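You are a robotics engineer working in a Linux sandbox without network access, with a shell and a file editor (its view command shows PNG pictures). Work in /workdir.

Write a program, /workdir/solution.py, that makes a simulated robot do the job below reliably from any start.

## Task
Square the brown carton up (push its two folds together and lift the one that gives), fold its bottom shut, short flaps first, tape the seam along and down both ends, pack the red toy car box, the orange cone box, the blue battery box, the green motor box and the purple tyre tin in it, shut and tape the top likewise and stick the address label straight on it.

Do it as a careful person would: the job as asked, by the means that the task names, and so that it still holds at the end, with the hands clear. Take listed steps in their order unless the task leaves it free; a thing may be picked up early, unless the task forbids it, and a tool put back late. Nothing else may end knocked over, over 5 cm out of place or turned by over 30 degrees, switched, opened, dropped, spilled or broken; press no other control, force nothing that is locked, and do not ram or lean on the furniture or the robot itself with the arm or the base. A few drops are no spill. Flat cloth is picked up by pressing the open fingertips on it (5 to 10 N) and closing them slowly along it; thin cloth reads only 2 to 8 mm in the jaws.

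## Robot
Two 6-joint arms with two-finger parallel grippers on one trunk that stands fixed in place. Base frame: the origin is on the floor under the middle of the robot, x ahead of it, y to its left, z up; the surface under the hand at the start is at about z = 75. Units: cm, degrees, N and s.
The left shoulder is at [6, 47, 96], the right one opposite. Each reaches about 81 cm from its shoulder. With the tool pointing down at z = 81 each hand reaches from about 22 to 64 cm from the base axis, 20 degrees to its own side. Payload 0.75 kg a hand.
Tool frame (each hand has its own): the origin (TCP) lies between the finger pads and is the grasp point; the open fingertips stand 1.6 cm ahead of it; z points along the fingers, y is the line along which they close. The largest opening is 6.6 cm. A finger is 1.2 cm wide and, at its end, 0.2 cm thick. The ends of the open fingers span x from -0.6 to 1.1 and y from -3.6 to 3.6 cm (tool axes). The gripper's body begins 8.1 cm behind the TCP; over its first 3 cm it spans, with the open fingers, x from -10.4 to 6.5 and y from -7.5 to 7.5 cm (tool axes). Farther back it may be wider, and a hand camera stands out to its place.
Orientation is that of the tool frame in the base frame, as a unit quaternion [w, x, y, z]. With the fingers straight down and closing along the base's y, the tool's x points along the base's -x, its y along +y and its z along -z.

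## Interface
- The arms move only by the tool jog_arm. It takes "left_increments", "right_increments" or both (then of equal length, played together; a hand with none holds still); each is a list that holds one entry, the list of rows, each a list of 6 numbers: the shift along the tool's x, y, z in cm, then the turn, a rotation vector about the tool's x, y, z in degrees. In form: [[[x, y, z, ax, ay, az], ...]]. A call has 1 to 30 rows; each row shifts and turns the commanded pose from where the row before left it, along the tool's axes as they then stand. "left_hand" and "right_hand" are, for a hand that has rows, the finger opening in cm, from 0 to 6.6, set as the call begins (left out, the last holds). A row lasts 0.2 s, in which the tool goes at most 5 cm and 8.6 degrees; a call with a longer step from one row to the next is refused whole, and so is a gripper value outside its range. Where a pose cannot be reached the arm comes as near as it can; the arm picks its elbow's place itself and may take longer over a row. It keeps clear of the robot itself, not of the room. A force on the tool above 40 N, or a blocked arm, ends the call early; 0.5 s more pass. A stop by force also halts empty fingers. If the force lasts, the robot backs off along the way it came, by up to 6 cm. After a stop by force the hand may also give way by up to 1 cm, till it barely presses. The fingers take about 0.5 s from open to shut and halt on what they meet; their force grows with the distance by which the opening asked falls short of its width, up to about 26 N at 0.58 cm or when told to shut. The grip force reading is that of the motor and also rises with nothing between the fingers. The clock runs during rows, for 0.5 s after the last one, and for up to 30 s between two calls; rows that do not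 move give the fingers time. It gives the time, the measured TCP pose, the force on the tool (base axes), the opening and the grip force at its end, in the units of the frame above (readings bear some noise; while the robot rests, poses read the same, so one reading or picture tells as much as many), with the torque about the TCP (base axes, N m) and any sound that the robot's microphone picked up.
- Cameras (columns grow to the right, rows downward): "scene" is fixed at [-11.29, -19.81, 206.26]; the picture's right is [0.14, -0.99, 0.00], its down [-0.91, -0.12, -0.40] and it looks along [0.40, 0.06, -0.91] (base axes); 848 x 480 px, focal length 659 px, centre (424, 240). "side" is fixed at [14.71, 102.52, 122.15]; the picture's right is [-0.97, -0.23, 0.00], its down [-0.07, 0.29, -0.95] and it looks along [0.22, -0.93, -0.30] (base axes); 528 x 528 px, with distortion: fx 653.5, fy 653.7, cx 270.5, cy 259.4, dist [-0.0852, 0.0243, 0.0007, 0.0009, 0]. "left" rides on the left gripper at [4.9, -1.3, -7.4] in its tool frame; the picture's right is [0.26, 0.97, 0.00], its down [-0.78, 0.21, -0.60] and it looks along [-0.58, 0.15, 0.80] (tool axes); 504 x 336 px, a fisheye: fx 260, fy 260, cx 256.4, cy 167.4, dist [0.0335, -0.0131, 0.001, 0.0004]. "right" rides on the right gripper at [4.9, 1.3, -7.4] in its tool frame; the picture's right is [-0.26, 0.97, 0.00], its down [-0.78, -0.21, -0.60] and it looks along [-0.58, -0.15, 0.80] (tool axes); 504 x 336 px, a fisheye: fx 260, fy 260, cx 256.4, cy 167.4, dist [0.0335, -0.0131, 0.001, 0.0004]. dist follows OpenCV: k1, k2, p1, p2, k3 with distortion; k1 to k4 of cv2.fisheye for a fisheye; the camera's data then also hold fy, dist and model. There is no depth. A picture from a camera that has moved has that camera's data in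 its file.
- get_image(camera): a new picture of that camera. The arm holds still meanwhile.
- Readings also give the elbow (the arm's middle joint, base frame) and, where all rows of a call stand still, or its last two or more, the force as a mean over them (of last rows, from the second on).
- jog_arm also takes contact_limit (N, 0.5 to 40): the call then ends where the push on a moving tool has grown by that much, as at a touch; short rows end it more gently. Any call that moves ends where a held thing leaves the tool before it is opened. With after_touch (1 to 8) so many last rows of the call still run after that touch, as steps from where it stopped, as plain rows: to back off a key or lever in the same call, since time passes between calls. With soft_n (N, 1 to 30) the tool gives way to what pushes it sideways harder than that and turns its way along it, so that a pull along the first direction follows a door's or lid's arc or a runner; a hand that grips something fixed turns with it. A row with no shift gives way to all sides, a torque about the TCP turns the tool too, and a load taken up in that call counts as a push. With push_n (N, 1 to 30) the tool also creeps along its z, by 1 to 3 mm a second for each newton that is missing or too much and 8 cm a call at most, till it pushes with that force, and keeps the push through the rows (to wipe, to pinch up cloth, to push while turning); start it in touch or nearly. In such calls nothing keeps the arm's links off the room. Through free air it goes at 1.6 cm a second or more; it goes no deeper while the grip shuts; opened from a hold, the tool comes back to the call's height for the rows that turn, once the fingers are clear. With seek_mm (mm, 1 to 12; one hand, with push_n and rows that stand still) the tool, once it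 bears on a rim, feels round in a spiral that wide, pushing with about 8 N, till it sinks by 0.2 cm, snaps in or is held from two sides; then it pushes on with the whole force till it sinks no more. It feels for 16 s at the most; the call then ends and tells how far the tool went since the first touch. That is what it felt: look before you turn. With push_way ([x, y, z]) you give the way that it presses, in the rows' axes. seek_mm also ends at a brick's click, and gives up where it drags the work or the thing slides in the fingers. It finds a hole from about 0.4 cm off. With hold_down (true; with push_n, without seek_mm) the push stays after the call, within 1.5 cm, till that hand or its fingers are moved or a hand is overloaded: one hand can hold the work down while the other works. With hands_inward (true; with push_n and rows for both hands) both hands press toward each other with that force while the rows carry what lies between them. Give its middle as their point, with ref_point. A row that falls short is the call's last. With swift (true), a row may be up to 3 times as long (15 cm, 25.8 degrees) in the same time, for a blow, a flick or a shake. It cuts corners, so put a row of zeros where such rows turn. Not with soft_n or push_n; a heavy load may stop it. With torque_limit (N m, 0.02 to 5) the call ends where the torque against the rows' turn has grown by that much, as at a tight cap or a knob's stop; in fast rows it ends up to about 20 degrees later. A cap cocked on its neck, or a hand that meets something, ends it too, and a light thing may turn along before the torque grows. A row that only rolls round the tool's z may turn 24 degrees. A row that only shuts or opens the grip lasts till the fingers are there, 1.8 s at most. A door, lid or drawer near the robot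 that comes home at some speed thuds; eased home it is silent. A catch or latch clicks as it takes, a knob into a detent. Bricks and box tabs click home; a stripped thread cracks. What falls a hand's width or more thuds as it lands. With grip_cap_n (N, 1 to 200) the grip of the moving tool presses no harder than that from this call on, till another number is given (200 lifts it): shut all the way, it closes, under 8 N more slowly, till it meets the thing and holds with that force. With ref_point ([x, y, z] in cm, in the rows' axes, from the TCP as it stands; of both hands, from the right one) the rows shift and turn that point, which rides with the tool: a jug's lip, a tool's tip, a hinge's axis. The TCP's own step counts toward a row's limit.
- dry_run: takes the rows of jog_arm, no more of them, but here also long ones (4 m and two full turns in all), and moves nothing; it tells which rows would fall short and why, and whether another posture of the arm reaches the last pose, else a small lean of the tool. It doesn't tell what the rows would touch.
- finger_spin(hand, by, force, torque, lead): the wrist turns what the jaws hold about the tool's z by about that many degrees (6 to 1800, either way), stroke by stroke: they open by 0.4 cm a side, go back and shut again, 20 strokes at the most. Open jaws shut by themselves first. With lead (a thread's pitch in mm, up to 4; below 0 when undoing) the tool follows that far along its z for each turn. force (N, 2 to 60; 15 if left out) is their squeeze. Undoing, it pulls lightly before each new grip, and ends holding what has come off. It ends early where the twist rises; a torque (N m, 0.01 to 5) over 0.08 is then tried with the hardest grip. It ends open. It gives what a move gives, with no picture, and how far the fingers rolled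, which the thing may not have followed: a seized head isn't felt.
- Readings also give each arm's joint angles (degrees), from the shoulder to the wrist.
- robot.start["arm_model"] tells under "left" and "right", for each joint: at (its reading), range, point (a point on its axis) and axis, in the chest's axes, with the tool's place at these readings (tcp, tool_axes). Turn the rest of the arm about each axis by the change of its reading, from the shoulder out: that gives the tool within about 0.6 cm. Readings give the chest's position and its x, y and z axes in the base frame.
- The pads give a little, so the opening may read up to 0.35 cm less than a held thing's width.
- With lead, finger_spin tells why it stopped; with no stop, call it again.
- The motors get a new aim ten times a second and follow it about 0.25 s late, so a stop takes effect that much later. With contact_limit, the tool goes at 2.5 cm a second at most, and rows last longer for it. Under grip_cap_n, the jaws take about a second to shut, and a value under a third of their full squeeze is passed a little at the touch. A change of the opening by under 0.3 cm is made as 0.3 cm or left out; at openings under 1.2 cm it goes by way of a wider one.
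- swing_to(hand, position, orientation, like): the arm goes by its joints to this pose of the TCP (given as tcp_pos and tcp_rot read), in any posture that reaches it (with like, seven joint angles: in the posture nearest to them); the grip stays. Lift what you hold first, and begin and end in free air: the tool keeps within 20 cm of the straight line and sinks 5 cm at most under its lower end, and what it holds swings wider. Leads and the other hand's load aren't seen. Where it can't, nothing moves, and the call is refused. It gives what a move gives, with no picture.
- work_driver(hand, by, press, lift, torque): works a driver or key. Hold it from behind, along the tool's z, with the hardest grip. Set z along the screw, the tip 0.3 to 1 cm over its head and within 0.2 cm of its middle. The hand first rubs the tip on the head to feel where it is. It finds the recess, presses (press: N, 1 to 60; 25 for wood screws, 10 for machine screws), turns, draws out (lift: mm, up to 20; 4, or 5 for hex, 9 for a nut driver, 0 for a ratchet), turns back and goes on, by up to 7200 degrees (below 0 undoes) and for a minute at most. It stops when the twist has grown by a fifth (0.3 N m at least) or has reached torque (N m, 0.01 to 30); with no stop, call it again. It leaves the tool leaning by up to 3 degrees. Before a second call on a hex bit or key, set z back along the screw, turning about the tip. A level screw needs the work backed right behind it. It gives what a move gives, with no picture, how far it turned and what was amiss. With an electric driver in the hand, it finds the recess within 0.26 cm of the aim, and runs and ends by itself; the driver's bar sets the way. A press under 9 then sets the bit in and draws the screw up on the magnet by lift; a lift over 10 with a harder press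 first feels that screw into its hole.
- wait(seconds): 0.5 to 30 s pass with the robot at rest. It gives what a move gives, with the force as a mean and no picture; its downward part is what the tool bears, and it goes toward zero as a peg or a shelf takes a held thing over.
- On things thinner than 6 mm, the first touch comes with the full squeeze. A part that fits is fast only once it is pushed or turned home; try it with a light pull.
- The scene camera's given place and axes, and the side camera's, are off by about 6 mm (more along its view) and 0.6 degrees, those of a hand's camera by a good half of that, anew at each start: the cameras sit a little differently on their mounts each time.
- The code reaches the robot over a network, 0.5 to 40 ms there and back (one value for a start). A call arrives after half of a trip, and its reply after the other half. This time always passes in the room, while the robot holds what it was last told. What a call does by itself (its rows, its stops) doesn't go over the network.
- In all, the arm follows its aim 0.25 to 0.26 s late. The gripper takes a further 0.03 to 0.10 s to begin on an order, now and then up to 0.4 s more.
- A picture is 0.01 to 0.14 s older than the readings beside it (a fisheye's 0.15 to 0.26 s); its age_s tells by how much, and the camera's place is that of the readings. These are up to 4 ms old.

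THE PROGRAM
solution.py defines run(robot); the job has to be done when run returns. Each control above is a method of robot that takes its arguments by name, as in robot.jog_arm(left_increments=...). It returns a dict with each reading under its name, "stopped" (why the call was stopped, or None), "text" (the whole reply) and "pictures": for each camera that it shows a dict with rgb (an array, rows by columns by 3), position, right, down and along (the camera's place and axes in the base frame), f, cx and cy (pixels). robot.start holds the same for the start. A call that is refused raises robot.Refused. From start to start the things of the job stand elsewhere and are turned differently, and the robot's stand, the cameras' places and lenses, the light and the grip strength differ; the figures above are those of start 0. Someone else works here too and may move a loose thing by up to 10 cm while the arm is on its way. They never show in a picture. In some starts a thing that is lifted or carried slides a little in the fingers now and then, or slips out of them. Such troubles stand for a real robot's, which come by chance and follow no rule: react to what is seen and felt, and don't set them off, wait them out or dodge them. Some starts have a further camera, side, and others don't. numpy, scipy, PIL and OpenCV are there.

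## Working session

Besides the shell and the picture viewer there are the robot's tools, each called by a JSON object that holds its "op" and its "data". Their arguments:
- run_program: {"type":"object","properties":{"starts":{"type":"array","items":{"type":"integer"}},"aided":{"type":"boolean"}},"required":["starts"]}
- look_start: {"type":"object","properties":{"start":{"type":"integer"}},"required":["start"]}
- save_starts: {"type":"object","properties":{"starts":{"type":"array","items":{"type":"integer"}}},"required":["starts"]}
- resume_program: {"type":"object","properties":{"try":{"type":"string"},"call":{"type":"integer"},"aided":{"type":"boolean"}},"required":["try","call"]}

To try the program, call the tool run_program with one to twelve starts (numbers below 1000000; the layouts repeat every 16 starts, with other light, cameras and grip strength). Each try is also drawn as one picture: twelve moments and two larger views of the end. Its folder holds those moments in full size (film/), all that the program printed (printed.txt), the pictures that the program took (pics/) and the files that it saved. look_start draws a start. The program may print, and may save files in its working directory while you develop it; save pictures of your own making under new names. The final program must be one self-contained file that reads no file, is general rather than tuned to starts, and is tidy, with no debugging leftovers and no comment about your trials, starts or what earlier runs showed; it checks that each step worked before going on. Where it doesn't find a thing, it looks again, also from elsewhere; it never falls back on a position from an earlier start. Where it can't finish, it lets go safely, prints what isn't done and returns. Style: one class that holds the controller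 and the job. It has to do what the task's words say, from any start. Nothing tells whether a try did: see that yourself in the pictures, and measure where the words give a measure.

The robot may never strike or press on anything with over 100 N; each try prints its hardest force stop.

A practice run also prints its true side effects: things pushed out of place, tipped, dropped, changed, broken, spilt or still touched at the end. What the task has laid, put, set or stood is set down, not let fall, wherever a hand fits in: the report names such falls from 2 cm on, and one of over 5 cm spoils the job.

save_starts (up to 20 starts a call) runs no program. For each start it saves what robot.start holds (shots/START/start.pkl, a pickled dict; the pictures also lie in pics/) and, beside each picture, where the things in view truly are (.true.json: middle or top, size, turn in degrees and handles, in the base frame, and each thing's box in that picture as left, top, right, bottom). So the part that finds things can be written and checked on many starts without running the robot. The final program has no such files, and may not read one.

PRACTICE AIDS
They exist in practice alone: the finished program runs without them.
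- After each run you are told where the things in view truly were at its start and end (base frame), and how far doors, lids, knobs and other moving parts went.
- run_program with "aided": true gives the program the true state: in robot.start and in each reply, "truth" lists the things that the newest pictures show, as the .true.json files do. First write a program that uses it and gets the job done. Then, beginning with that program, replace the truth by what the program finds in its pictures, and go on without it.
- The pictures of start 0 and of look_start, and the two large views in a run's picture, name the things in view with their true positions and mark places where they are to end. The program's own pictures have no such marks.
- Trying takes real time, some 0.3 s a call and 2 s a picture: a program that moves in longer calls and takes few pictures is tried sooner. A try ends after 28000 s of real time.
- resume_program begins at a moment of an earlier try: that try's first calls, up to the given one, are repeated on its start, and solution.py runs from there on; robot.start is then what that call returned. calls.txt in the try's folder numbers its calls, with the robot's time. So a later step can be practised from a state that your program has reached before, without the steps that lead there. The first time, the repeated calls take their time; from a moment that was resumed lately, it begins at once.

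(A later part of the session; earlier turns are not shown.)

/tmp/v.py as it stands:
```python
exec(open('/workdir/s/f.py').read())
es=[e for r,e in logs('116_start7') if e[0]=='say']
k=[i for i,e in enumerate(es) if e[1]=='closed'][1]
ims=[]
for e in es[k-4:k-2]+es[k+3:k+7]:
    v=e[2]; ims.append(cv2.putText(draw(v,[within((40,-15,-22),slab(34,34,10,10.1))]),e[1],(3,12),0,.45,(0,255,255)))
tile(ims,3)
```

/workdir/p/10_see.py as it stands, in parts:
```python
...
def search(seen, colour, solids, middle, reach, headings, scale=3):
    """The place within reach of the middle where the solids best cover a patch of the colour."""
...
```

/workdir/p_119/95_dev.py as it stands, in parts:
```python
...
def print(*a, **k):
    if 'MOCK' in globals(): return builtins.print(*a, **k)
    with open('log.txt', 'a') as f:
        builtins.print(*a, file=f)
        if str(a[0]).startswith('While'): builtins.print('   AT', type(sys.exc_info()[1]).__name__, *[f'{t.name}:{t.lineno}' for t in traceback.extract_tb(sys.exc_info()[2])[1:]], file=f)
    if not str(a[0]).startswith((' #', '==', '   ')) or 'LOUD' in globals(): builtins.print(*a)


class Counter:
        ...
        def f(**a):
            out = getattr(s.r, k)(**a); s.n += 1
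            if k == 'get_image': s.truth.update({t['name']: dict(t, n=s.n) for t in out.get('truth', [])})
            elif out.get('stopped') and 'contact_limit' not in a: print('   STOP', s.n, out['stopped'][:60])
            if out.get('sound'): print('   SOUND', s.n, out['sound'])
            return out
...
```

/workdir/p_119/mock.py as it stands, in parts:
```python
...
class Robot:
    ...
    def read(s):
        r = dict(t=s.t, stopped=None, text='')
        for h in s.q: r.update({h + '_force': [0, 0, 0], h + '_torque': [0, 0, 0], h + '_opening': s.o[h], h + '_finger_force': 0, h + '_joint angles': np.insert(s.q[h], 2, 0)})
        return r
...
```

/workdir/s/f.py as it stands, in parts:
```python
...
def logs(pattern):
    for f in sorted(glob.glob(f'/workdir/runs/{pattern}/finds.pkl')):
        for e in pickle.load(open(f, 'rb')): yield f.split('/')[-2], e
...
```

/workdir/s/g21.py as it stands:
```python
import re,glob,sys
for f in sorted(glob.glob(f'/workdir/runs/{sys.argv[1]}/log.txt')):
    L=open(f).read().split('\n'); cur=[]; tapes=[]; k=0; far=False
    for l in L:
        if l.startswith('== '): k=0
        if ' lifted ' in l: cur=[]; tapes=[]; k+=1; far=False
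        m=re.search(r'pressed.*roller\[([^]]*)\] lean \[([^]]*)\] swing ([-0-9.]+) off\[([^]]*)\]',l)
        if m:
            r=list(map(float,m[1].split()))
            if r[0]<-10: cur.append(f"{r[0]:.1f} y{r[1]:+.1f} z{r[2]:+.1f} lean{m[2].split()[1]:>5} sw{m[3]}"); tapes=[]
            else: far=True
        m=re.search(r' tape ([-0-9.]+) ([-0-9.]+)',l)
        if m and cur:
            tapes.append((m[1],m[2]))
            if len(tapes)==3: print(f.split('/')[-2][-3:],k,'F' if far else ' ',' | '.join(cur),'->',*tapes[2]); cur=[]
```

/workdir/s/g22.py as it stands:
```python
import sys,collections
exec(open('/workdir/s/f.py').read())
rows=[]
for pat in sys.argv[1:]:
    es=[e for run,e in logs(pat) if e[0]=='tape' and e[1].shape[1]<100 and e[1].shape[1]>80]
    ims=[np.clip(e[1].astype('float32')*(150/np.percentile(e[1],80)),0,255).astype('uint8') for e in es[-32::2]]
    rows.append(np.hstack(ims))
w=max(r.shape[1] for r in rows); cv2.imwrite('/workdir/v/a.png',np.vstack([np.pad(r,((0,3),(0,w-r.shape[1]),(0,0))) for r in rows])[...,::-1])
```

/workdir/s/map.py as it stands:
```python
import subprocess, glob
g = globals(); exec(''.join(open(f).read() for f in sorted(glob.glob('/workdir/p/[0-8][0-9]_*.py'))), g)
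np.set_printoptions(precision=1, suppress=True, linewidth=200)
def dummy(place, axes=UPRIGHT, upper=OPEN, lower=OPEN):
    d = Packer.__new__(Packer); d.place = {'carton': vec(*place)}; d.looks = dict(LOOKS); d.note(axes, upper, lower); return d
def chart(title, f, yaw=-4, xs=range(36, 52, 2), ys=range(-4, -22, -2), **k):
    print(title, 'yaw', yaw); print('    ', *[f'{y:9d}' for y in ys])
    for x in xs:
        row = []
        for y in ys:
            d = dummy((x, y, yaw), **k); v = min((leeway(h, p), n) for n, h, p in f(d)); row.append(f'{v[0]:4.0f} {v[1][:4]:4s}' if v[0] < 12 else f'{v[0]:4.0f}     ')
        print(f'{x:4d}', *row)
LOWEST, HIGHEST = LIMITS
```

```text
truly, at the start (base frame, cm): brown carton middle [51.6, -11.4, 75.2], turned -95.0 degrees; red toy car box middle [42.7, 24.3, 77.2], turned -90.0 degrees; brown carton inside top [47.1, -11.0, 82.8], turned -95.0 degrees; orange cone box middle [50.1, 24.7, 77.0], turned -90.0 degrees; blue battery box middle [57.0, 21.5, 77.2], turned -90.0 degrees; green motor box middle [51.1, 13.5, 76.9], turned -90.0 degrees; purple tyre tin middle [43.1, 13.1, 77.2], turned -90.0 degrees; address label middle [68.2, 12.8, 82.5], turned -85.0 degrees; brown carton left bottom flap middle [43.4, -7.2, 75.8], turned to 0.0 degrees (shut 90.0, open 0.0); grey order tray middle [49.5, 19.5, 75.6], turned -90.0 degrees; brown carton front bottom flap middle [42.7, -10.7, 75.2], turned to 0.0 degrees (shut 90.0, open 0.0); brown carton back bottom flap middle [41.5, -25.6, 76.1], turned to 0.0 degrees (shut 90.0, open 0.0); brown carton left wall middle [51.8, -7.9, 75.8], turned to 2.0 degrees (shut 90.0, open 0.0); brown carton back wall middle [50.4, -26.3, 76.1], turned to 178.0 degrees (shut 90.0, open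 0.0)
truly, at the end (base frame, cm): brown carton middle [45.1, -4.6, 87.6], turned 167.0 degrees; red toy car box middle [42.7, 24.3, 77.2], turned -90.0 degrees; brown carton inside top [43.4, -12.0, 92.1], turned 167.0 degrees; orange cone box middle [50.1, 24.7, 77.0], turned -90.0 degrees; blue battery box middle [57.0, 21.5, 77.2], turned -90.0 degrees; green motor box middle [51.1, 13.5, 76.9], turned -90.0 degrees; purple tyre tin middle [43.1, 13.1, 77.2], turned -90.0 degrees; address label middle [68.2, 12.8, 82.5], turned -85.0 degrees; red tape gun middle [54.4, -45.1, 77.9], turned -10.0 degrees; brown carton back wall middle [41.0, -19.4, 87.6], turned to 92.6 degrees (shut 90.0, open 0.0); brown carton back top flap middle [41.0, -19.4, 78.8], turned to -0.0 degrees (shut 90.0, open 0.0); brown carton back bottom flap middle [41.9, -15.7, 92.7], turned to 89.5 degrees (shut 90.0, open 0.0); notebook middle [73.0, -68.0, 75.6], turned -6.0 degrees; brown carton left bottom flap middle [50.3, -13.5, 92.3], turned to 90.0 degrees (shut 90.0, open 0.0); brown carton left wall middle [53.9, -14.5, 87.6], turned to 87.4 degrees (shut 90.0, open 0.0); brown carton right bottom flap middle [35.8, -10.5, 92.3], turned to 90.0 degrees (shut 90.0, open 0.0)
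truly, parts that move: brown carton left bottom flap turns from 90 (shut) to 0 (open) degrees: 0 at the start, 0 to 114.2 on the way, 90 at the end; brown carton front bottom flap turns from 90 (shut) to 0 (open) degrees: 0 at the start, -3.6 to 90.3 on the way, 90.3 at the end; brown carton back bottom flap turns from 90 (shut) to 0 (open) degrees: 0 at the start, -1.5 to 90.4 on the way, 89.5 at the end; brown carton left wall turns from 90 (shut) to 0 (open) degrees: 2 at the start, 2 to 89.7 on the way, 87.4 at the end; brown carton back wall turns from 90 (shut) to 0 (open) degrees: 178 at the start, 90.3 to 178 on the way, 92.6 at the end; brown carton left top flap turns from 90 (shut) to 0 (open) degrees: 0 at the start, 0 to 0 on the way, 0 at the end; brown carton front top flap turns from 90 (shut) to 0 (open) degrees: 0 at the start, -0.4 to 2 on the way, 1.4 at the end; reverse button slides from 0 (shut) to 2 (open) mm: -0 at the start, -0 to -0 on the way, -0 at the end
ALL DONE

start 190: the program ran to its end; ended at 494 s after 224 calls; force stops 0; side effects: none; picture: runs/120_start190/film.png
truly, at the start (base frame, cm): brown carton middle [41.3, -11.4, 75.2], turned -90.0 degrees; red toy car box middle [32.7, 24.3, 77.2], turned -90.0 degrees; brown carton inside top [36.8, -11.4, 82.8], turned -90.0 degrees; orange cone box middle [40.1, 24.7, 77.0], turned -90.0 degrees; blue battery box middle [47.0, 21.5, 77.2], turned -90.0 degrees; green motor box middle [41.1, 13.5, 76.9], turned -90.0 degrees; purple tyre tin middle [33.1, 13.1, 77.2], turned -90.0 degrees; address label middle [58.7, 13.6, 82.5], turned -93.0 degrees; brown carton left bottom flap middle [32.8, -7.9, 75.8], turned to 0.0 degrees (shut 90.0,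 open 0.0); brown carton front bottom flap middle [32.4, -11.4, 75.2], turned to 0.0 degrees (shut 90.0, open 0.0); brown carton left wall middle [41.3, -7.9, 75.8], turned to 2.0 degrees (shut 90.0, open 0.0); brown carton back bottom flap middle [32.3, -26.4, 76.1], turned to 0.0 degrees (shut 90.0, open 0.0); brown carton back wall middle [41.2, -26.4, 76.1], turned to 178.0 degrees (shut 90.0, open 0.0); brown carton left top flap middle [49.8, -7.9, 75.8], turned to 0.0 degrees (shut 90.0, open 0.0); brown carton front top flap middle [50.1, -11.4, 75.2], turned to 0.0 degrees (shut 90.0, open 0.0); brown carton right bottom flap middle [32.7, -29.9, 75.4], turned to -0.0 degrees (shut 90.0, open 0.0)
truly, at the end (base frame, cm): brown carton middle [42.3, -3.8, 87.6], turned 169.0 degrees; red toy car box middle [32.7, 24.3, 77.2], turned -90.0 degrees; brown carton inside top [40.8, -11.3, 92.1], turned 169.0 degrees; orange cone box middle [40.1, 24.7, 77.0], turned -90.0 degrees; blue battery box middle [47.0, 21.5, 77.2], turned -90.0 degrees; green motor box middle [41.1, 13.5, 76.9], turned -90.0 degrees; purple tyre tin middle [33.1, 13.1, 77.2], turned -90.0 degrees; address label middle [58.7, 13.6, 82.5], turned -93.0 degrees; red tape gun middle [45.5, -43.8, 77.9], turned -14.0 degrees; brown carton back wall middle [38.8, -18.8, 87.6], turned to 91.9 degrees (shut 90.0, open 0.0); brown carton back top flap middle [38.8, -18.8, 78.8], turned to -0.0 degrees (shut 90.0, open 0.0); brown carton back bottom flap middle [39.6, -15.0, 92.7], turned to 90.1 degrees (shut 90.0, open 0.0); notebook middle [63.0, -68.0, 75.6], turned -6.0 degrees; brown carton right bottom flap middle [33.3, -9.9, 92.3], turned to 90.0 degrees (shut 90.0, open 0.0); brown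 carton right wall middle [29.6, -9.1, 87.6], turned to 88.1 degrees (shut 90.0, open 0.0); brown carton left bottom flap middle [47.8, -12.6, 92.3], turned to 90.0 degrees (shut 90.0, open 0.0)
truly, parts that move: brown carton left bottom flap turns from 90 (shut) to 0 (open) degrees: 0 at the start, 0 to 110.2 on the way, 90 at the end; brown carton front bottom flap turns from 90 (shut) to 0 (open) degrees: 0 at the start, -3.8 to 90.4 on the way, 90.3 at the end; brown carton left wall turns from 90 (shut) to 0 (open) degrees: 2 at the start, 2 to 88.6 on the way, 88.1 at the end; brown carton back bottom flap turns from 90 (shut) to 0 (open) degrees: 0 at the start, -1.5 to 90.4 on the way, 90.1 at the end; brown carton back wall turns from 90 (shut) to 0 (open) degrees: 178 at the start, 91.4 to 178 on the way, 91.9 at the end; brown carton left top flap turns from 90 (shut) to 0 (open) degrees: 0 at the start, 0 to 0 on the way, 0 at the end; brown carton front top flap turns from 90 (shut) to 0 (open) degrees: 0 at the start, 0 to 2.1 on the way, 2.1 at the end; brown carton right bottom flap turns from 90 (shut) to 0 (open) degrees: -0 at the start, -0 to 110.3 on the way, 90 at the end
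ALL DONE

start 176: the program ran to its end; ended at 505 s after 230 calls; force stops 0; side effects: none; picture: runs/120_start176/film.png
truly, at the start (base frame, cm): brown carton middle [42.5, -19.2, 75.2], turned -86.0 degrees; red toy car box middle [32.7, 14.3, 77.2], turned -90.0 degrees; brown carton inside top [38.1, -19.5, 82.8], turned -86.0 degrees; orange cone box middle [40.1, 14.7, 77.0], turned -90.0 degrees; blue battery box middle [47.0, 11.5, 77.2], turned -90.0 degrees; green motor box middle [41.1, 3.5, 76.9], turned -90.0 degrees; purple tyre tin middle [33.1, 3.1, 77.2], turned -90.0 degrees; address label middle [62.0, 3.2, 82.5], turned -94.0 degrees; grey order tray middle [39.5, 9.5, 75.6], turned -90.0 degrees; brown carton front bottom flap middle [33.6, -19.9, 75.2], turned to 0.0 degrees (shut 90.0, open 0.0); brown carton left bottom flap middle [33.8, -16.3, 75.8], turned to 0.0 degrees (shut 90.0, open 0.0); brown carton back bottom flap middle [34.8, -34.8, 76.1], turned to 0.0 degrees (shut 90.0, open 0.0); brown carton left wall middle [42.2, -15.7, 75.8], turned to 2.0 degrees (shut 90.0, open 0.0); brown carton back wall middle [43.7, -34.1, 76.1], turned to 178.0 degrees (shut 90.0, open 0.0); brown carton right bottom flap middle [35.5, -38.3, 75.4], turned to -0.0 degrees (shut 90.0, open 0.0); brown carton left top flap middle [50.7, -15.0, 75.8], turned to 0.0 degrees (shut 90.0, open 0.0)
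truly, at the end (base frame, cm): brown carton middle [43.1, -8.4, 87.6], turned 167.0 degrees; red toy car box middle [32.7, 14.3, 77.2], turned -90.0 degrees; brown carton inside top [41.4, -15.9, 92.1], turned 167.0 degrees; orange cone box middle [40.1, 14.7, 77.0], turned -90.0 degrees; blue battery box middle [47.0, 11.5, 77.2], turned -90.0 degrees; green motor box middle [41.1, 3.5, 76.9], turned -90.0 degrees; purple tyre tin middle [33.1, 3.1, 77.2], turned -90.0 degrees; address label middle [62.0, 3.2, 82.5], turned -94.0 degrees; red tape gun middle [44.7, -51.1, 77.9], turned -9.0 degrees; brown carton back wall middle [39.0, -23.3, 87.6], turned to 92.6 degrees (shut 90.0, open 0.0); brown carton back top flap middle [39.0, -23.2, 78.8], turned to 0.6 degrees (shut 90.0, open 0.0); brown carton back bottom flap middle [39.9, -19.5, 92.8], turned to 89.3 degrees (shut 90.0, open 0.0); notebook middle [63.0, -78.0, 75.6], turned -6.0 degrees; brown carton right bottom flap middle [33.8, -14.3, 92.3], turned to 90.0 degrees (shut 90.0, open 0.0)
truly, parts that move: brown carton front bottom flap turns from 90 (shut) to 0 (open) degrees: 0 at the start, -3.4 to 90.4 on the way, 90.3 at the end; brown carton left bottom flap turns from 90 (shut) to 0 (open) degrees: 0 at the start, 0 to 106.4 on the way, 90 at the end; brown carton back bottom flap turns from 90 (shut) to 0 (open) degrees: 0 at the start, -1.5 to 90.4 on the way, 89.3 at the end; brown carton left wall turns from 90 (shut) to 0 (open) degrees: 2 at the start, 2 to 90.7 on the way, 87.4 at the end; brown carton back wall turns from 90 (shut) to 0 (open) degrees: 178 at the start, 89.3 to 178 on the way, 92.6 at the end; brown carton right bottom flap turns from 90 (shut) to 0 (open) degrees: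 -0 at the start, -0 to 109.3 on the way, 90 at the end; brown carton left top flap turns from 90 (shut) to 0 (open) degrees: 0 at the start, 0 to 0 on the way, 0 at the end; brown carton front top flap turns from 90 (shut) to 0 (open) degrees: 0 at the start, -0.1 to 2 on the way, 1.8 at the end
ALL DONE

start 181: the program ran to its end; ended at 612 s after 280 calls; force stops 0; side effects: none; picture: runs/120_start181/film.png
truly, at the start (base frame, cm): brown carton middle [46.0, -13.6, 75.2], turned -85.0 degrees; red toy car box middle [37.7, 19.3, 77.2], turned -90.0 degrees; brown carton inside top [41.5, -14.0, 82.8], turned -85.0 degrees; orange cone box middle [45.1, 19.7, 77.0], turned -90.0 degrees; blue battery box middle [52.0, 16.5, 77.2], turned -90.0 degrees; green motor box middle [46.1, 8.5, 76.9], turned -90.0 degrees; purple tyre tin middle [38.1, 8.1, 77.2], turned -90.0 degrees; address label middle [62.8, 7.4, 82.5], turned -91.0 degrees; grey order tray middle [44.5, 14.5, 75.6], turned -90.0 degrees; brown carton left bottom flap middle [37.2, -10.9, 75.8], turned to 0.0 degrees (shut 90.0, open 0.0); brown carton front bottom flap middle [37.1, -14.4, 75.2], turned to 0.0 degrees (shut 90.0, open 0.0); label feeder middle [65.4, 7.3, 78.7], turned -91.0 degrees; brown carton left wall middle [45.7, -10.1, 75.8], turned to 2.0 degrees (shut 90.0, open 0.0); brown carton back bottom flap middle [38.5, -29.3, 76.1], turned to 0.0 degrees (shut 90.0, open 0.0); brown carton left top flap middle [54.1, -9.3, 75.8], turned to 0.0 degrees (shut 90.0, open 0.0); remote control middle [66.2, 34.0, 76.3], turned -86.0 degrees
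truly, at the end (base frame, cm): brown carton middle [42.5, -3.9, 87.6], turned 171.0 degrees; red toy car box middle [37.7, 19.3, 77.2], turned -90.0 degrees; brown carton inside top [41.4, -11.5, 92.1], turned 171.0 degrees; orange cone box middle [45.1, 19.7, 77.0], turned -90.0 degrees; blue battery box middle [52.0, 16.5, 77.2], turned -90.0 degrees; green motor box middle [46.1, 8.5, 76.9], turned -90.0 degrees; purple tyre tin middle [38.1, 8.1, 77.2], turned -90.0 degrees; address label middle [62.8, 7.4, 82.5], turned -91.0 degrees; red tape gun middle [48.6, -47.1, 77.9], turned 1.0 degrees; brown carton back wall middle [39.7, -19.0, 87.6], turned to 91.8 degrees (shut 90.0, open 0.0); brown carton back top flap middle [39.7, -19.0, 78.8], turned to -0.1 degrees (shut 90.0, open 0.0); brown carton back bottom flap middle [40.3, -15.2, 92.8], turned to 89.0 degrees (shut 90.0, open 0.0); notebook middle [68.0, -73.0, 75.6], turned -6.0 degrees; brown carton right bottom flap middle [33.8, -10.4, 92.3], turned to 90.0 degrees (shut 90.0, open 0.0); brown carton left bottom flap middle [48.4, -12.5, 92.3], turned to 90.0 degrees (shut 90.0, open 0.0); brown carton right wall middle [30.1, -9.7, 87.6], turned to 88.2 degrees (shut 90.0, open 0.0)
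truly, parts that move: brown carton left bottom flap turns from 90 (shut) to 0 (open) degrees: 0 at the start, 0 to 109.2 on the way, 90 at the end; brown carton front bottom flap turns from 90 (shut) to 0 (open) degrees: 0 at the start, -2.5 to 90.4 on the way, 90.3 at the end; brown carton left wall turns from 90 (shut) to 0 (open) degrees: 2 at the start, 2 to 92.8 on the way, 88.2 at the end; brown carton back bottom flap turns from 90 (shut) to 0 (open) degrees: 0 at the start, -2.7 to 90.4 on the way, 89 at the end; brown carton left top flap turns from 90 (shut) to 0 (open) degrees: 0 at the start, 0 to 0 on the way, 0 at the end; brown carton right bottom flap turns from 90 (shut) to 0 (open) degrees: -0 at the start, -0 to 109.7 on the way, 90 at the end; brown carton front top flap turns from 90 (shut) to 0 (open) degrees: 0 at the start, 0 to 2.1 on the way, 1.8 at the end; brown carton back wall turns from 90 (shut) to 0 (open) degrees: 178 at the start, 87.3 to 178 on the way, 91.8 at the end
ALL DONE

start 165: the program ran to its end; ended at 495 s after 227 calls; force stops 0; side effects: none; picture: runs/120_start165/film.png
truly, at the start (base frame, cm): brown carton middle [46.0, -13.6, 75.2], turned -85.0 degrees; red toy car box middle [37.7, 19.3, 77.2], turned -90.0 degrees; brown carton inside top [41.5, -14.0, 82.8], turned -85.0 degrees; orange cone box middle [45.1, 19.7, 77.0], turned -90.0 degrees; blue battery box middle [52.0, 16.5, 77.2], turned -90.0 degrees; green motor box middle [46.1, 8.5, 76.9], turned -90.0 degrees; purple tyre tin middle [38.1, 8.1, 77.2], turned -90.0 degrees; address label middle [62.8, 7.4, 82.5], turned -91.0 degrees; brown carton left bottom flap middle [37.2, -10.9, 75.8], turned to 0.0 degrees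 (shut 90.0, open 0.0); brown carton front bottom flap middle [37.1, -14.4, 75.2], turned to 0.0 degrees (shut 90.0, open 0.0); brown carton left wall middle [45.7, -10.1, 75.8], turned to 2.0 degrees (shut 90.0, open 0.0); brown carton back bottom flap middle [38.5, -29.3, 76.1], turned to 0.0 degrees (shut 90.0, open 0.0); grey order tray middle [44.5, 14.5, 75.6], turned -90.0 degrees; brown carton back wall middle [47.3, -28.5, 76.1], turned to 178.0 degrees (shut 90.0, open 0.0); brown carton right bottom flap middle [39.2, -32.8, 75.4], turned to -0.0 degrees (shut 90.0, open 0.0); brown carton left top flap middle [54.1, -9.3, 75.8], turned to 0.0 degrees (shut 90.0, open 0.0)
truly, at the end (base frame, cm): brown carton middle [43.4, -4.3, 87.6], turned 168.0 degrees; red toy car box middle [37.7, 19.3, 77.2], turned -90.0 degrees; brown carton inside top [41.7, -11.8, 92.1], turned 168.0 degrees; orange cone box middle [45.1, 19.7, 77.0], turned -90.0 degrees; blue battery box middle [52.0, 16.5, 77.2], turned -90.0 degrees; green motor box middle [46.1, 8.5, 76.9], turned -90.0 degrees; purple tyre tin middle [38.1, 8.1, 77.2], turned -90.0 degrees; address label middle [62.8, 7.4, 82.5], turned -91.0 degrees; red tape gun middle [49.4, -47.1, 77.9], turned 0.0 degrees; brown carton back wall middle [39.5, -19.2, 87.6], turned to 92.6 degrees (shut 90.0, open 0.0); brown carton back top flap middle [39.5, -19.2, 78.8], turned to -0.2 degrees (shut 90.0, open 0.0); brown carton back bottom flap middle [40.3, -15.4, 92.7], turned to 89.5 degrees (shut 90.0, open 0.0); notebook middle [68.0, -73.0, 75.6], turned -6.0 degrees; brown carton left bottom flap middle [48.6, -13.1, 92.3], turned to 90.0 degrees (shut 90.0, open 0.0); brown carton right bottom flap middle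 [34.2, -10.3, 92.3], turned to 90.0 degrees (shut 90.0, open 0.0); brown carton left wall middle [52.3, -14.1, 87.6], turned to 87.4 degrees (shut 90.0, open 0.0)
truly, parts that move: brown carton left bottom flap turns from 90 (shut) to 0 (open) degrees: 0 at the start, 0 to 109.7 on the way, 90 at the end; brown carton front bottom flap turns from 90 (shut) to 0 (open) degrees: 0 at the start, -3.7 to 90.4 on the way, 90.3 at the end; brown carton left wall turns from 90 (shut) to 0 (open) degrees: 2 at the start, 2 to 91.4 on the way, 87.4 at the end; brown carton back bottom flap turns from 90 (shut) to 0 (open) degrees: 0 at the start, -1.5 to 90.3 on the way, 89.5 at the end; brown carton back wall turns from 90 (shut) to 0 (open) degrees: 178 at the start, 88.6 to 178 on the way, 92.6 at the end; brown carton right bottom flap turns from 90 (shut) to 0 (open) degrees: -0 at the start, -0 to 109.9 on the way, 90 at the end; brown carton left top flap turns from 90 (shut) to 0 (open) degrees: 0 at the start, 0 to 0 on the way, 0 at the end; brown carton front top flap turns from 90 (shut) to 0 (open) degrees: 0 at the start, -0.1 to 1.9 on the way, 1.7 at the end
ALL DONE

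start 169: the program ran to its end; ended at 498 s after 228 calls; force stops 0; side effects: none; picture: runs/120_start169/film.png
truly, at the start (base frame, cm): brown carton middle [50.8, -7.2, 75.2], turned -90.0 degrees; red toy car box middle [52.7, 12.8, 77.2], turned 88.0 degrees; brown carton inside top [46.3, -7.2, 82.8], turned -90.0 degrees; orange cone box middle [45.3, 12.6, 77.0], turned 88.0 degrees; blue battery box middle [38.5, 16.1, 77.2], turned 88.0 degrees; green motor box middle [44.7, 23.8, 76.9], turned 88.0 degrees; purple tyre tin middle [52.7, 24.0, 77.2], turned 88.0 degrees; address label middle [63.9, 12.5, 82.5], turned -90.0 degrees; grey order tray middle [46.1, 17.8, 75.6], turned 88.0 degrees; brown carton left bottom flap middle [42.3, -3.7, 75.8], turned to 0.0 degrees (shut 90.0, open 0.0); brown carton front bottom flap middle [41.9, -7.2, 75.2], turned to 0.0 degrees (shut 90.0, open 0.0); brown carton back bottom flap middle [41.9, -22.2, 76.1], turned to 0.0 degrees (shut 90.0, open 0.0); brown carton left wall middle [50.8, -3.7, 75.8], turned to 2.0 degrees (shut 90.0, open 0.0); label feeder middle [66.5, 12.5, 78.7], turned -90.0 degrees; brown carton back wall middle [50.8, -22.2, 76.1], turned to 178.0 degrees (shut 90.0, open 0.0); remote control middle [66.2, 39.0, 76.3], turned -86.0 degrees
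truly, at the end (base frame, cm): brown carton middle [42.5, -5.1, 87.6], turned 167.0 degrees; red toy car box middle [52.7, 12.8, 77.2], turned 88.0 degrees; brown carton inside top [40.8, -12.6, 92.1], turned 167.0 degrees; orange cone box middle [45.3, 12.6, 77.0], turned 88.0 degrees; blue battery box middle [38.5, 16.1, 77.2], turned 88.0 degrees; green motor box middle [44.7, 23.8, 76.9], turned 88.0 degrees; purple tyre tin middle [52.7, 24.0, 77.2], turned 88.0 degrees; address label middle [63.9, 12.5, 82.5], turned -90.0 degrees; red tape gun middle [52.1, -43.9, 77.9], turned -16.0 degrees; brown carton back wall middle [38.5, -19.9, 87.6], turned to 92.3 degrees (shut 90.0, open 0.0); brown carton back top flap middle [38.6, -19.9, 78.8], turned to 1.0 degrees (shut 90.0, open 0.0); brown carton back bottom flap middle [39.4, -16.2, 92.7], turned to 89.5 degrees (shut 90.0, open 0.0); notebook middle [68.0, -68.0, 75.6], turned -6.0 degrees; brown carton left bottom flap middle [47.7, -14.0, 92.3], turned to 90.0 degrees (shut 90.0, open 0.0); brown carton left wall middle [51.4, -15.0, 87.6], turned to 87.7 degrees (shut 90.0, open 0.0); brown carton right bottom flap middle [33.3, -11.0, 92.3], turned to 90.0 degrees (shut 90.0, open 0.0)
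truly, parts that move: brown carton left bottom flap turns from 90 (shut) to 0 (open) degrees: 0 at the start, 0 to 110.3 on the way, 90 at the end; brown carton front bottom flap turns from 90 (shut) to 0 (open) degrees: 0 at the start, -2.4 to 90.4 on the way, 90.3 at the end; brown carton back bottom flap turns from 90 (shut) to 0 (open) degrees: 0 at the start, -3.8 to 90.4 on the way, 89.5 at the end; brown carton left wall turns from 90 (shut) to 0 (open) degrees: 2 at the start, 2 to 93.4 on the way, 87.7 at the end; brown carton back wall turns from 90 (shut) to 0 (open) degrees: 178 at the start, 86.7 to 178 on the way, 92.3 at the end; brown carton left top flap turns from 90 (shut) to 0 (open) degrees: 0 at the start, 0 to 0 on the way, 0 at the end; brown carton front top flap turns from 90 (shut) to 0 (open) degrees: 0 at the start, -0.1 to 1.3 on the way, 1.2 at the end; reverse button slides from 0 (shut) to 2 (open) mm: -0 at the start, -0 to -0 on the way, -0 at the end
ALL DONE
```

```bash
cd /workdir; grep -E "lifted|rolled|pressed| tape |While" runs/120_start179/log.txt | cut -c1-210 | head -48; echo; grep -E "lifted| tape |While" runs/120_start181/log.txt | cut -c1-60; python s/g22.py 120_start179 120_start181
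```

```text
 #44 found tape gun [ 50.  -41.1  12.6] 0.2 
 #52 found tape gun [ 50.  -41.1  12.7] 0.0 
 #144 found tape gun [ 50.  -41.   12.9] 0.0 
 #150 lifted 2.23 l[-0.2  0.1 -0.4] r[-0.1 -0.1 -0.2]  
 #158 pressed [ 1.6 -0.4 27. ] [0.8 0.  1.4] 0.06 2.2 l[-0.2  0.2 -0.5] r[0.2 0.4 0.7] C[41.7, -4.7, 87.6] 170.0 t90 bb=90 fb=90 lb=90 lw=88 rb=90 rw=88 roller[4.2 0.1 2. ] lean [17.5  0.3] swing 36.2 off[-0.3 
 #160 rolled [-2.7 -1.6 -4.6] -0.47 2.2 l[-0.2  0.1 -0.4] r[0.5 0.2 0.1]  
 #162 tape 0.75 0.77 l[-0.2  0.1 -0.4] r[-0.4 -0.1 -0.9]  
 #166 pressed [-1.3  1.  19.8] [8.4 3.6 2.5] 0.2 2.2 l[-0.1  0.1 -0.4] r[0.1 0.3 0.6] C[41.7, -4.7, 87.6] 170.0 t90 bb=90 fb=90 ft=2 lb=90 lw=88 rb=90 rw=88 roller[6.2 0.1 2. ] lean [1.  0.5] swing 36.7 off[-0.
 #169 rolled [ 7.   5.  -1.5] 0.25 2.2 l[-0.1  0.1 -0.4] r[ 0.1  0.1 -0.3]  
 #179 pressed [-0.2  0.1 26.3] [-5.2  8.1 -6.2] 0.63 2.41 l[-0.5 -0.  -0.5] r[ 1.3 -0.3 -0. ] C[41.7, -4.7, 87.6] 170.0 t90 bb=90 fb=90 lb=90 lw=88 rb=90 rw=88 roller[-13.1  -1.   -3.5] lean [64.3 -7.9] swing 3
 #181 rolled [-5.3  2.2  0. ] 1.01 2.48 l[-0.5 -0.  -0.5] r[ 2.  -0.5 -0.1]  
 #185 pressed [-0.9  0.4 26.1] [-8.1  9.1 -4.6] 0.75 2.52 l[-0.5 -0.  -0.5] r[ 2.  -0.3  0.1] C[41.7, -4.7, 87.6] 170.0 t90 bb=90 fb=90 lb=90 lw=88 rb=90 rw=88 roller[-13.3  -2.   -2.5] lean [ 60.7 -11.1] swing
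 #187 rolled [-6.9  1.7  0.3] 0.83 2.56 l[-0.5 -0.  -0.5] r[ 2.2 -0.4  0. ]  
 #196 rolled [ 4.9  0.4 -0.2] -0.64 2.45 l[-0.5 -0.  -0.5] r[ 0.4 -0.1  0.4]  
 #198 rolled [ -9.2  -5.7 -10.2] -0.9 2.48 l[-0.5 -0.  -0.5] r[ 0.3 -0.5 -0.3]  
 #215 tape 0.77 0.81 l[ 0.2 -0.   0.1] r[-0.   0.1  0.2]  
 #219 tape 0.4 0.41 l[-0.1  0.2 -0.1] r[0.2 0.1 0.2]  
 #222 tape -0.01 0.87 l[-0.1  0.3 -0.1] r[-0.1 -0.2 -0. ]  
 #228 found tape gun [ 51.1 -40.7  13. ] 1.2 
 #234 lifted 2.23 l[-0.   0.2 -0.5] r[-0.  -0.2 -0.6]  
 #243 pressed [ 0.4  0.6 27. ] [-5.   9.1 -7. ] 0.52 2.41 l[-0.1  0.2 -0.5] r[ 1.3 -0.5 -0. ] C[41.7, -4.7, 87.6] 170.0 t90 bb=89 fb=90 lb=90 lw=88 rb=90 rw=88 roller[-13.3  -0.9  -3.5] lean [63.6 -9.7] swing 3
 #245 rolled [-5.7  2.9 -0.3] 0.92 2.48 l[-0.1  0.2 -0.5] r[ 1.9 -0.5  0.1]  
 #249 pressed [ 0.8  0.4 26.4] [-7.8  8.4 -5.2] 0.75 2.52 l[-0.1  0.2 -0.5] r[ 1.9 -0.6  0. ] C[41.7, -4.7, 87.6] 170.0 t90 bb=89 fb=90 lb=90 lw=88 rb=90 rw=88 roller[-13.4  -2.1  -2.3] lean [ 60.  -12.7] swing
 #251 rolled [-6.7  2.7 -0.7] 0.81 2.59 l[-0.1  0.2 -0.5] r[ 2.3 -0.6  0.2]  
 #269 tape 0.76 0.82 l[ 0.1 -0.1  0.2] r[0.  0.  0.2]  
 #273 tape 0.4 0.41 l[-0.  -0.1 -0. ] r[0.  0.1 0.1]  
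 #276 tape -0.01 0.87 l[-0.1 -0.  -0.1] r[-0.  -0.   0.3]  
 #282 found tape gun [ 50.5 -40.9  11. ] 0.5 
 #288 lifted 2.2 l[-0.2  0.2 -0.4] r[ 0.1  0.  -0.3]  
 #297 pressed [ 0.   1.  26.1] [-6.9  8.4 -6.8] 0.57 2.34 l[-0.1  0.2 -0.5] r[ 1.2 -0.1  0.2] C[41.7, -4.7, 87.6] 170.0 t90 bb=88 fb=90 lb=90 lw=88 rb=90 rw=88 roller[-13.3  -2.5  -2.6] lean [ 65.  -10.2] swing
 #299 rolled [-5.4  2.7 -0.6] 0.72 2.45 l[-0.1  0.2 -0.5] r[ 1.9 -0.4  0.1]  
 #303 pressed [ 0.4  0.7 25.2] [-8.1  8.7 -5.3] 0.71 2.48 l[-0.1  0.2 -0.5] r[ 2.  -0.4  0. ] C[41.7, -4.7, 87.6] 170.0 t90 bb=88 fb=90 lb=90 lw=88 rb=90 rw=88 roller[-13.5  -4.2  -2.1] lean [ 59.7 -15.3] swing
 #305 rolled [-6.5  2.1  0.6] 0.78 2.56 l[-0.1  0.2 -0.5] r[ 2.6 -0.6  0.1]  
 #323 tape 0.77 0.8 l[-0.  -0.   0.1] r[-0.1  0.1  0.1]  
 #327 tape 0.43 0.44 l[ 0.1  0.  -0.1] r[ 0.3 -0.2  0.2]  
 #330 tape -0.02 0.88 l[ 0.1  0.1 -0.1] r[ 0.   0.  -0.1]  
 #336 found tape gun [ 50.3 -41.2  11.6] 0.3 
 #342 lifted 2.23 l[-0.3  0.2 -0.4] r[-0.  -0.1 -0.4]  
 #351 pressed [-0.1 -1.  26. ] [-6.9  8.4 -6.5] 0.55 2.38 l[-0.3  0.2 -0.5] r[ 1.3 -0.3  0.1] C[41.7, -4.7, 87.6] 170.0 t90 bb=88 fb=90 lb=90 lw=88 rb=90 rw=88 roller[-13.3  -0.3  -3. ] lean [64.3 -9.6] swing 3
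 #353 rolled [-6.3  2.3 -1.1] 0.79 2.48 l[-0.3  0.2 -0.5] r[ 2.1 -0.5  0.1]  
 #357 pressed [-1.2  0.2 26.7] [-8.4  8.5 -5. ] 0.66 2.52 l[-0.3  0.2 -0.5] r[ 2.2 -0.3  0.2] C[41.7, -4.7, 87.6] 170.0 t90 bb=88 fb=90 lb=90 lw=88 rb=90 rw=88 roller[-13.4  -1.7  -2.2] lean [ 59.8 -14.1] swing
 #359 rolled [-5.5  1.7  0.1] 0.95 2.56 l[-0.3  0.2 -0.5] r[ 2.4 -0.4  0.2]  
 #377 tape 0.77 0.82 l[-0.1  0.1 -0.1] r[-0.1  0.3  0.1]  
 #381 tape 0.39 0.41 l[-0.   0.2 -0. ] r[ 0.  -0.1  0.3]  
 #384 tape -0.01 0.87 l[-0.   0.3 -0.1] r[-0.1 -0.  -0.2]  
While taping its bottom: some of the tape is missing
 #408 tape 0.76 0.82 l[0.3 0.3 0.3] r[0.1 0.2 0. ]  
 #412 tape 0.4 0.4 l[-0.  0. -0.] r[-0.1 -0.1  0.2]  

 #44 found tape gun [ 52.1 -45.8   0.7] 0.1 
 #52 found tape gun [ 52.1 -45.8   0.7] 0.0 
 #144 found tape gun [ 52.2 -45.8   0.8] 0.1 
 #150 lifted 2.2 l[-0.3  0.2 -0.7] r[ 0.1  0.1 -0.1]  
 #162 tape 0.76 0.78 l[-0.5  0.2 -0.6] r[-0.5  0.2 -1. ]  
 #215 tape 0.77 0.81 l[-0.1 -0.1  0.3] r[-0.   0.2  0.1]  
 #219 tape 0.6 0.7 l[ 0.1  0.  -0.2] r[-0.1 -0.   0.2]  
 #222 tape -0.01 0.78 l[ 0.1  0.  -0.2] r[ 0.1 -0.1  0.1]  
 #228 found tape gun [ 54.  -45.9  -0.2] 1.8 
 #234 lifted 2.2 l[-0.1  0.3 -0.7] r[ 0.1 -0.2 -0.3]  
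 #269 tape 0.79 0.83 l[-0.  0.  0.] r[-0.1  0.2  0.1]  
 #273 tape 0.64 0.72 l[-0. -0.  0.] r[ 0.1 -0.1  0.3]  
 #276 tape 0.73 0.82 l[-0.  0. -0.] r[ 0.  -0.1  0.1]  
 #280 found tape gun [ 52.2 -46.1  -0.3] 0.3 
```

View /workdir/v/a.png

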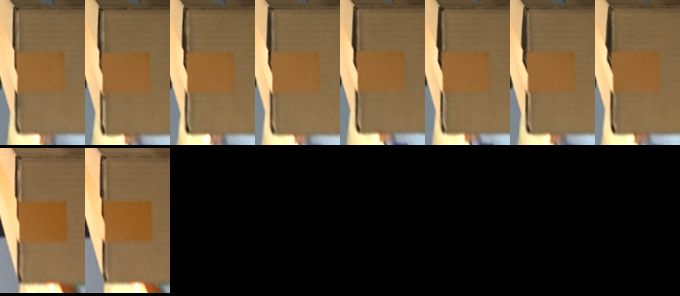

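```bash
cd /workdir; python s/g21.py '120*' | cut -c1-150; python s/g21.py '119*' | awk '$2==1' | cut -c1-150 | head -24; cat > s/g24.py <<'E'
import sys
exec(open('/workdir/s/f.py').read())
rows=[]
for pat in sys.argv[1:]:
  es=[e for run,e in logs(pat) if e[0]=='tape']
  ims=[]
  for i,e in enumerate(es):
    if i>=2 and len(es[i-2][2])>60:
        im=np.clip(e[1].astype('float32')*(150/np.percentile(e[1],80)),0,255).astype('uint8'); ims.append(im)
  rows.append(np.hstack(ims))
w=max(r.shape[1] for r in rows)
cv2.imwrite('/workdir/v/a.png',cv2.resize(np.vstack([np.pad(r,((0,3),(0,w-r.shape[1]),(0,0))) for r in rows]),None,fx=1.5,fy=1.5)[...,::-1])
E
python s/g24.py 120_start179 120_start181; ls -la --time-style=full-iso runs/120*/log.txt | awk '{print $7,$9}'
```

```text
162 1 F -13.2 y+0.8 z-2.2 lean  -4. sw37.2 | -13.1 y+0.9 z-1.1 lean  -4. sw37.7 -> 0.89 0.95
165 1 F -12.4 y+1.2 z-1.4 lean  -4. sw36.6 | -12.5 y+0.4 z-0.4 lean -5.9 sw35.4 -> 0.84 0.88
169 1 F -12.3 y-0.6 z-1.6 lean -6.6 sw34.3 | -12.3 y-1.1 z-0.3 lean -7.9 sw33.7 -> 0.77 0.85
172 1 F -12.5 y+0.5 z-2.0 lean -7.3 sw34.4 | -12.6 y-0.3 z-1.1 lean -9.2 sw33.0 -> 0.53 0.59
176 1 F -12.2 y+0.1 z-0.9 lean  -6. sw34.5 | -12.1 y+0.4 z+0.3 lean  -6. sw35.1 -> 0.69 0.76
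179 1 F -13.1 y-1.0 z-3.5 lean -7.9 sw34.7 | -13.3 y-2.0 z-2.5 lean-11.1 sw31.8 -> -0.01 0.87
179 2   -13.3 y-0.9 z-3.5 lean -9.7 sw33.4 | -13.4 y-2.1 z-2.3 lean-12.7 sw30.3 -> -0.01 0.87
179 3   -13.3 y-2.5 z-2.6 lean-10.2 sw32.0 | -13.5 y-4.2 z-2.1 lean-15.3 sw27.5 -> -0.02 0.88
179 4   -13.3 y-0.3 z-3.0 lean -9.6 sw33.0 | -13.4 y-1.7 z-2.2 lean-14.1 sw28.7 -> -0.01 0.87
179 5   -13.2 y-1.4 z-2.8 lean  -9. sw33.2 | -13.4 y-2.5 z-2.4 lean-12.7 sw30.1 -> -0.02 0.86
179 6   -13.3 y-1.2 z-2.8 lean-10.2 sw32.0 | -13.5 y-2.7 z-2.1 lean-14.6 sw28.3 -> -0.02 0.86
179 7   -13.4 y-2.7 z-3.0 lean-10.4 sw32.1 | -13.5 y-3.9 z-2.6 lean-14.7 sw28.1 -> 0.92 0.95
181 1 F -12.5 y+0.9 z-2.9 lean -4.7 sw37.1 | -12.4 y+0.9 z-2.2 lean -4.7 sw37.5 -> -0.01 0.78
181 2   -12.5 y+1.7 z-2.0 lean -4.4 sw36.5 | -12.4 y+1.2 z-1.2 lean -5.7 sw36.1 -> 0.73 0.82
186 1 F -12.6 y+0.2 z-1.9 lean -6.4 sw35.0 | -12.7 y-1.0 z-1.6 lean -9.6 sw32.1 -> 0.79 0.85
187 1 F -12.9 y+1.0 z-1.3 lean -3.9 sw36.2 | -12.8 y+0.1 z-0.2 lean  -7. sw33.6 -> 0.95 0.98
188 1 F -12.4 y-0.6 z-1.6 lean -6.5 sw35.0 | -12.5 y-2.0 z-0.9 lean-10.5 sw31.6 -> 0.82 0.9
190 1 F -12.8 y-0.4 z-1.7 lean -6.8 sw34.5 | -12.9 y-0.8 z-0.6 lean -7.5 sw34.5 -> 0.73 0.84
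204 1 F -12.9 y-0.5 z-1.9 lean  -7. sw34.5 | -12.8 y-1.0 z-0.7 lean -7.8 sw33.9 -> 0.58 0.61
176 1 F -11.9 y+0.2 z-0.9 lean -0.5 sw39.0 -> 0.81 0.84
176 1 F -12.3 y-0.3 z-1.2 lean -1.2 sw38.8 | -12.2 y-0.1 z+0.6 lean -1.1 sw38.5 -> 0.89 0.9
177 1 F -12.4 y+0.5 z-0.7 lean  0.2 sw39.2 | -12.3 y+0.1 z+0.8 lean -0.5 sw38.7 -> 0.71 0.78
177 1 F -12.4 y+0.2 z-0.7 lean -0.1 sw39.0 | -11.6 y+0.2 z+1.9 lean -0.2 sw38.8 -> 0.63 0.64
178 1 F -13.0 y+0.3 z-1.2 lean  0.4 sw40.2 | -11.8 y+0.5 z+1.8 lean  0.3 sw39.5 -> 0.96 1.01
178 1 F -13.0 y+0.6 z-1.1 lean  1.3 sw40.6 | -13.0 y-0.3 z-0.1 lean -1.3 sw38.8 -> 0.87 0.91
179 1 F -13.2 y-0.1 z-0.7 lean -0.5 sw38.9 -> 0.91 0.94
181 1 F -12.6 y+0.6 z-1.0 lean  0.5 sw39.8 -> 0.81 0.86
181 1 F -12.7 y+1.2 z-1.5 lean  1.2 sw40.4 | -12.6 y+0.9 z-0.1 lean  0.6 sw40.2 -> 0.36 0.67
183 1 F -12.6 y+0.3 z-1.9 lean -2.9 sw37.5 | -12.6 y-0.5 z-1.0 lean  -5. sw35.9 -> 0.79 0.85
183 1 F -12.7 y+0.8 z-1.5 lean -0.8 sw38.9 | -12.6 y+0.7 z-0.1 lean -1.4 sw38.5 -> 0.67 0.72
186 1 F -11.6 y+2.3 z+1.8 lean  4.4 sw41.9 | -12.8 y-2.6 z-1.2 lean -9.3 sw32.5 -> -0.0 0.0
186 1 F -12.9 y+1.4 z-0.9 lean  2.1 sw40.9 | -11.7 y+1.6 z+2.1 lean  2.4 sw40.4 -> -0.01 0.0
187 1 F -12.8 y-0.3 z-1.2 lean -2.7 sw36.7 | -10.2 y-0.8 z+2.3 lean -4.1 sw35.8 -> -0.0 0.0
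187 1 F -13.0 y+1.2 z-1.1 lean  1.6 sw39.9 | -12.9 y+0.2 z+0.2 lean -1.4 sw37.9 -> 0.46 0.9
188 1 F -12.0 y+0.1 z+0.6 lean  0.7 sw38.9 -> 0.98 1.04
188 1 F -12.7 y+1.1 z+0.6 lean  2.9 sw40.9 -> 0.77 0.78
191 1 F -11.6 y+1.5 z+0.8 lean  2.5 sw40.4 -> 0.82 0.85
191 1 F -12.1 y+0.5 z-1.1 lean -0.2 sw39.3 | -12.1 y+0.2 z+0.3 lean -1.4 sw37.8 -> 0.85 0.88
204 1 F -14.8 y-4.3 z-1.2 lean-12.6 sw28.9 -> -0.01 0.0
16:49:53.635507164 runs/120_start162/log.txt
16:50:57.937757287 runs/120_start165/log.txt
16:51:01.822737055 runs/120_start169/log.txt
16:49:48.612597492 runs/120_start172/log.txt
16:51:29.027113514 runs/120_start176/log.txt
17:14:23.482191180 runs/120_start179/log.txt
16:52:57.820090183 runs/120_start181/log.txt
16:49:53.322105470 runs/120_start186/log.txt
16:48:21.252693977 runs/120_start187/log.txt
16:49:44.948808891 runs/120_start188/log.txt
16:48:36.887776420 runs/120_start190/log.txt
16:49:34.410672054 runs/120_start204/log.txt
```

View /workdir/v/a.png

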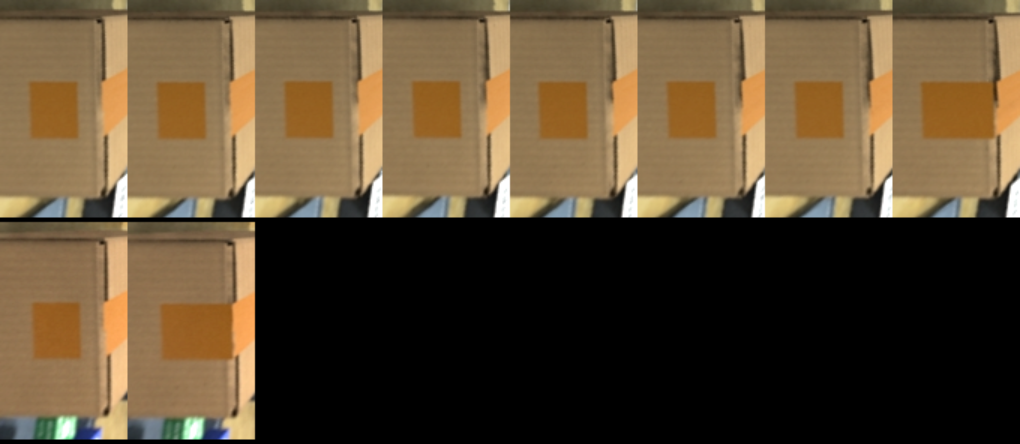

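```bash
cd /workdir; cat > s/g25.py <<'E'
import re,glob,sys,numpy as np
for f in sorted(glob.glob(f'/workdir/runs/120*/log.txt')):
    cur=[]
    for l in open(f):
        m=re.search(r' lifted ([0-9.]+)',l)
        if m: o=float(m[1]); cur=[]
        m=re.search(r'pressed \[[^]]*\] \[[^]]*\] (\S+) (\S+) l\[[^]]*\] r\[([^]]*)\].*roller\[([^]]*)\] lean \[([^]]*)\]',l)
        if m:
            r=list(map(float,m[4].split()))
            if r[0]<-10:
                lag=list(map(float,m[3].split()))
                cur.append(f"op {m[2]} d{float(m[2])-o:.2f} tq {m[1]:>5} lag {lag} sag {(-0.4,1.1)[len(cur)]-r[2]:.1f} lean {m[5].split()[0]}")
                if len(cur)==2: print(f.split('/')[-2][-3:],' | '.join(cur))
E
python s/g25.py
```

```text
162 op 2.21 d0.00 tq  0.65 lag [-0.2, 0.1, -0.0] sag 1.8 lean 70.1 | op 2.27 d0.06 tq  0.69 lag [0.1, 0.1, -0.0] sag 2.2 lean 69.
165 op 2.18 d-0.06 tq  0.62 lag [-0.2, 0.3, -0.1] sag 1.0 lean 73.1 | op 2.24 d0.00 tq  0.74 lag [0.2, -0.1, -0.0] sag 1.5 lean 70.8
169 op 2.18 d-0.01 tq  0.62 lag [0.5, 0.0, -0.1] sag 1.2 lean 70. | op 2.2 d0.01 tq  0.73 lag [0.7, -0.2, -0.1] sag 1.4 lean 68.9
172 op 2.23 d0.03 tq  0.61 lag [1.0, -0.1, -0.1] sag 1.6 lean 68. | op 2.25 d0.05 tq  0.73 lag [1.3, -0.4, -0.1] sag 2.2 lean 65.5
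176 op 2.2 d0.00 tq  0.61 lag [-0.0, -0.0, 0.1] sag 0.5 lean 71.9 | op 2.2 d0.00 tq  0.66 lag [0.2, 0.1, 0.2] sag 0.8 lean 70.8
179 op 2.41 d0.18 tq  0.63 lag [1.3, -0.3, -0.0] sag 3.1 lean 64.3 | op 2.52 d0.29 tq  0.75 lag [2.0, -0.3, 0.1] sag 3.6 lean 60.7
179 op 2.41 d0.18 tq  0.52 lag [1.3, -0.5, -0.0] sag 3.1 lean 63.6 | op 2.52 d0.29 tq  0.75 lag [1.9, -0.6, 0.0] sag 3.4 lean 60.
179 op 2.34 d0.14 tq  0.57 lag [1.2, -0.1, 0.2] sag 2.2 lean 65. | op 2.48 d0.28 tq  0.71 lag [2.0, -0.4, 0.0] sag 3.2 lean 59.7
179 op 2.38 d0.15 tq  0.55 lag [1.3, -0.3, 0.1] sag 2.6 lean 64.3 | op 2.52 d0.29 tq  0.66 lag [2.2, -0.3, 0.2] sag 3.3 lean 59.8
179 op 2.38 d0.15 tq  0.51 lag [1.3, -0.3, 0.2] sag 2.4 lean 65. | op 2.48 d0.25 tq   0.7 lag [2.0, -0.3, -0.0] sag 3.5 lean 60.1
179 op 2.38 d0.15 tq  0.62 lag [1.2, -0.2, 0.2] sag 2.4 lean 64.6 | op 2.48 d0.25 tq  0.71 lag [2.0, -0.4, 0.1] sag 3.2 lean 59.6
179 op 2.38 d0.15 tq  0.63 lag [1.2, -0.3, 0.2] sag 2.6 lean 63.9 | op 2.52 d0.29 tq  0.71 lag [2.1, -0.2, 0.0] sag 3.7 lean 58.9
181 op 2.31 d0.11 tq  0.63 lag [0.1, -0.1, -0.0] sag 2.5 lean 68.1 | op 2.38 d0.18 tq  0.79 lag [0.6, -0.2, -0.1] sag 3.3 lean 65.8
181 op 2.24 d0.04 tq  0.59 lag [0.4, 0.1, -0.0] sag 1.6 lean 70.6 | op 2.31 d0.11 tq  0.73 lag [0.8, -0.1, -0.0] sag 2.3 lean 67.9
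186 op 2.31 d0.11 tq  0.61 lag [0.4, -0.1, 0.2] sag 1.5 lean 69.6 | op 2.38 d0.18 tq  0.73 lag [1.2, -0.1, 0.1] sag 2.7 lean 64.9
187 op 2.2 d0.00 tq  0.72 lag [-0.3, 0.2, 0.1] sag 0.9 lean 73.1 | op 2.23 d0.03 tq  0.65 lag [0.0, 0.2, -0.1] sag 1.3 lean 71.5
188 op 2.21 d0.03 tq  0.63 lag [0.6, -0.2, 0.1] sag 1.2 lean 68.9 | op 2.28 d0.10 tq  0.72 lag [1.1, -0.4, 0.1] sag 2.0 lean 65.5
190 op 2.19 d0.00 tq  0.64 lag [0.5, 0.0, -0.1] sag 1.3 lean 68.7 | op 2.21 d0.02 tq  0.71 lag [0.7, -0.2, -0.1] sag 1.7 lean 68.
204 op 2.2 d0.02 tq  0.61 lag [0.6, 0.0, -0.2] sag 1.5 lean 68.7 | op 2.24 d0.06 tq  0.72 lag [0.8, -0.3, -0.2] sag 1.8 lean 67.8
```

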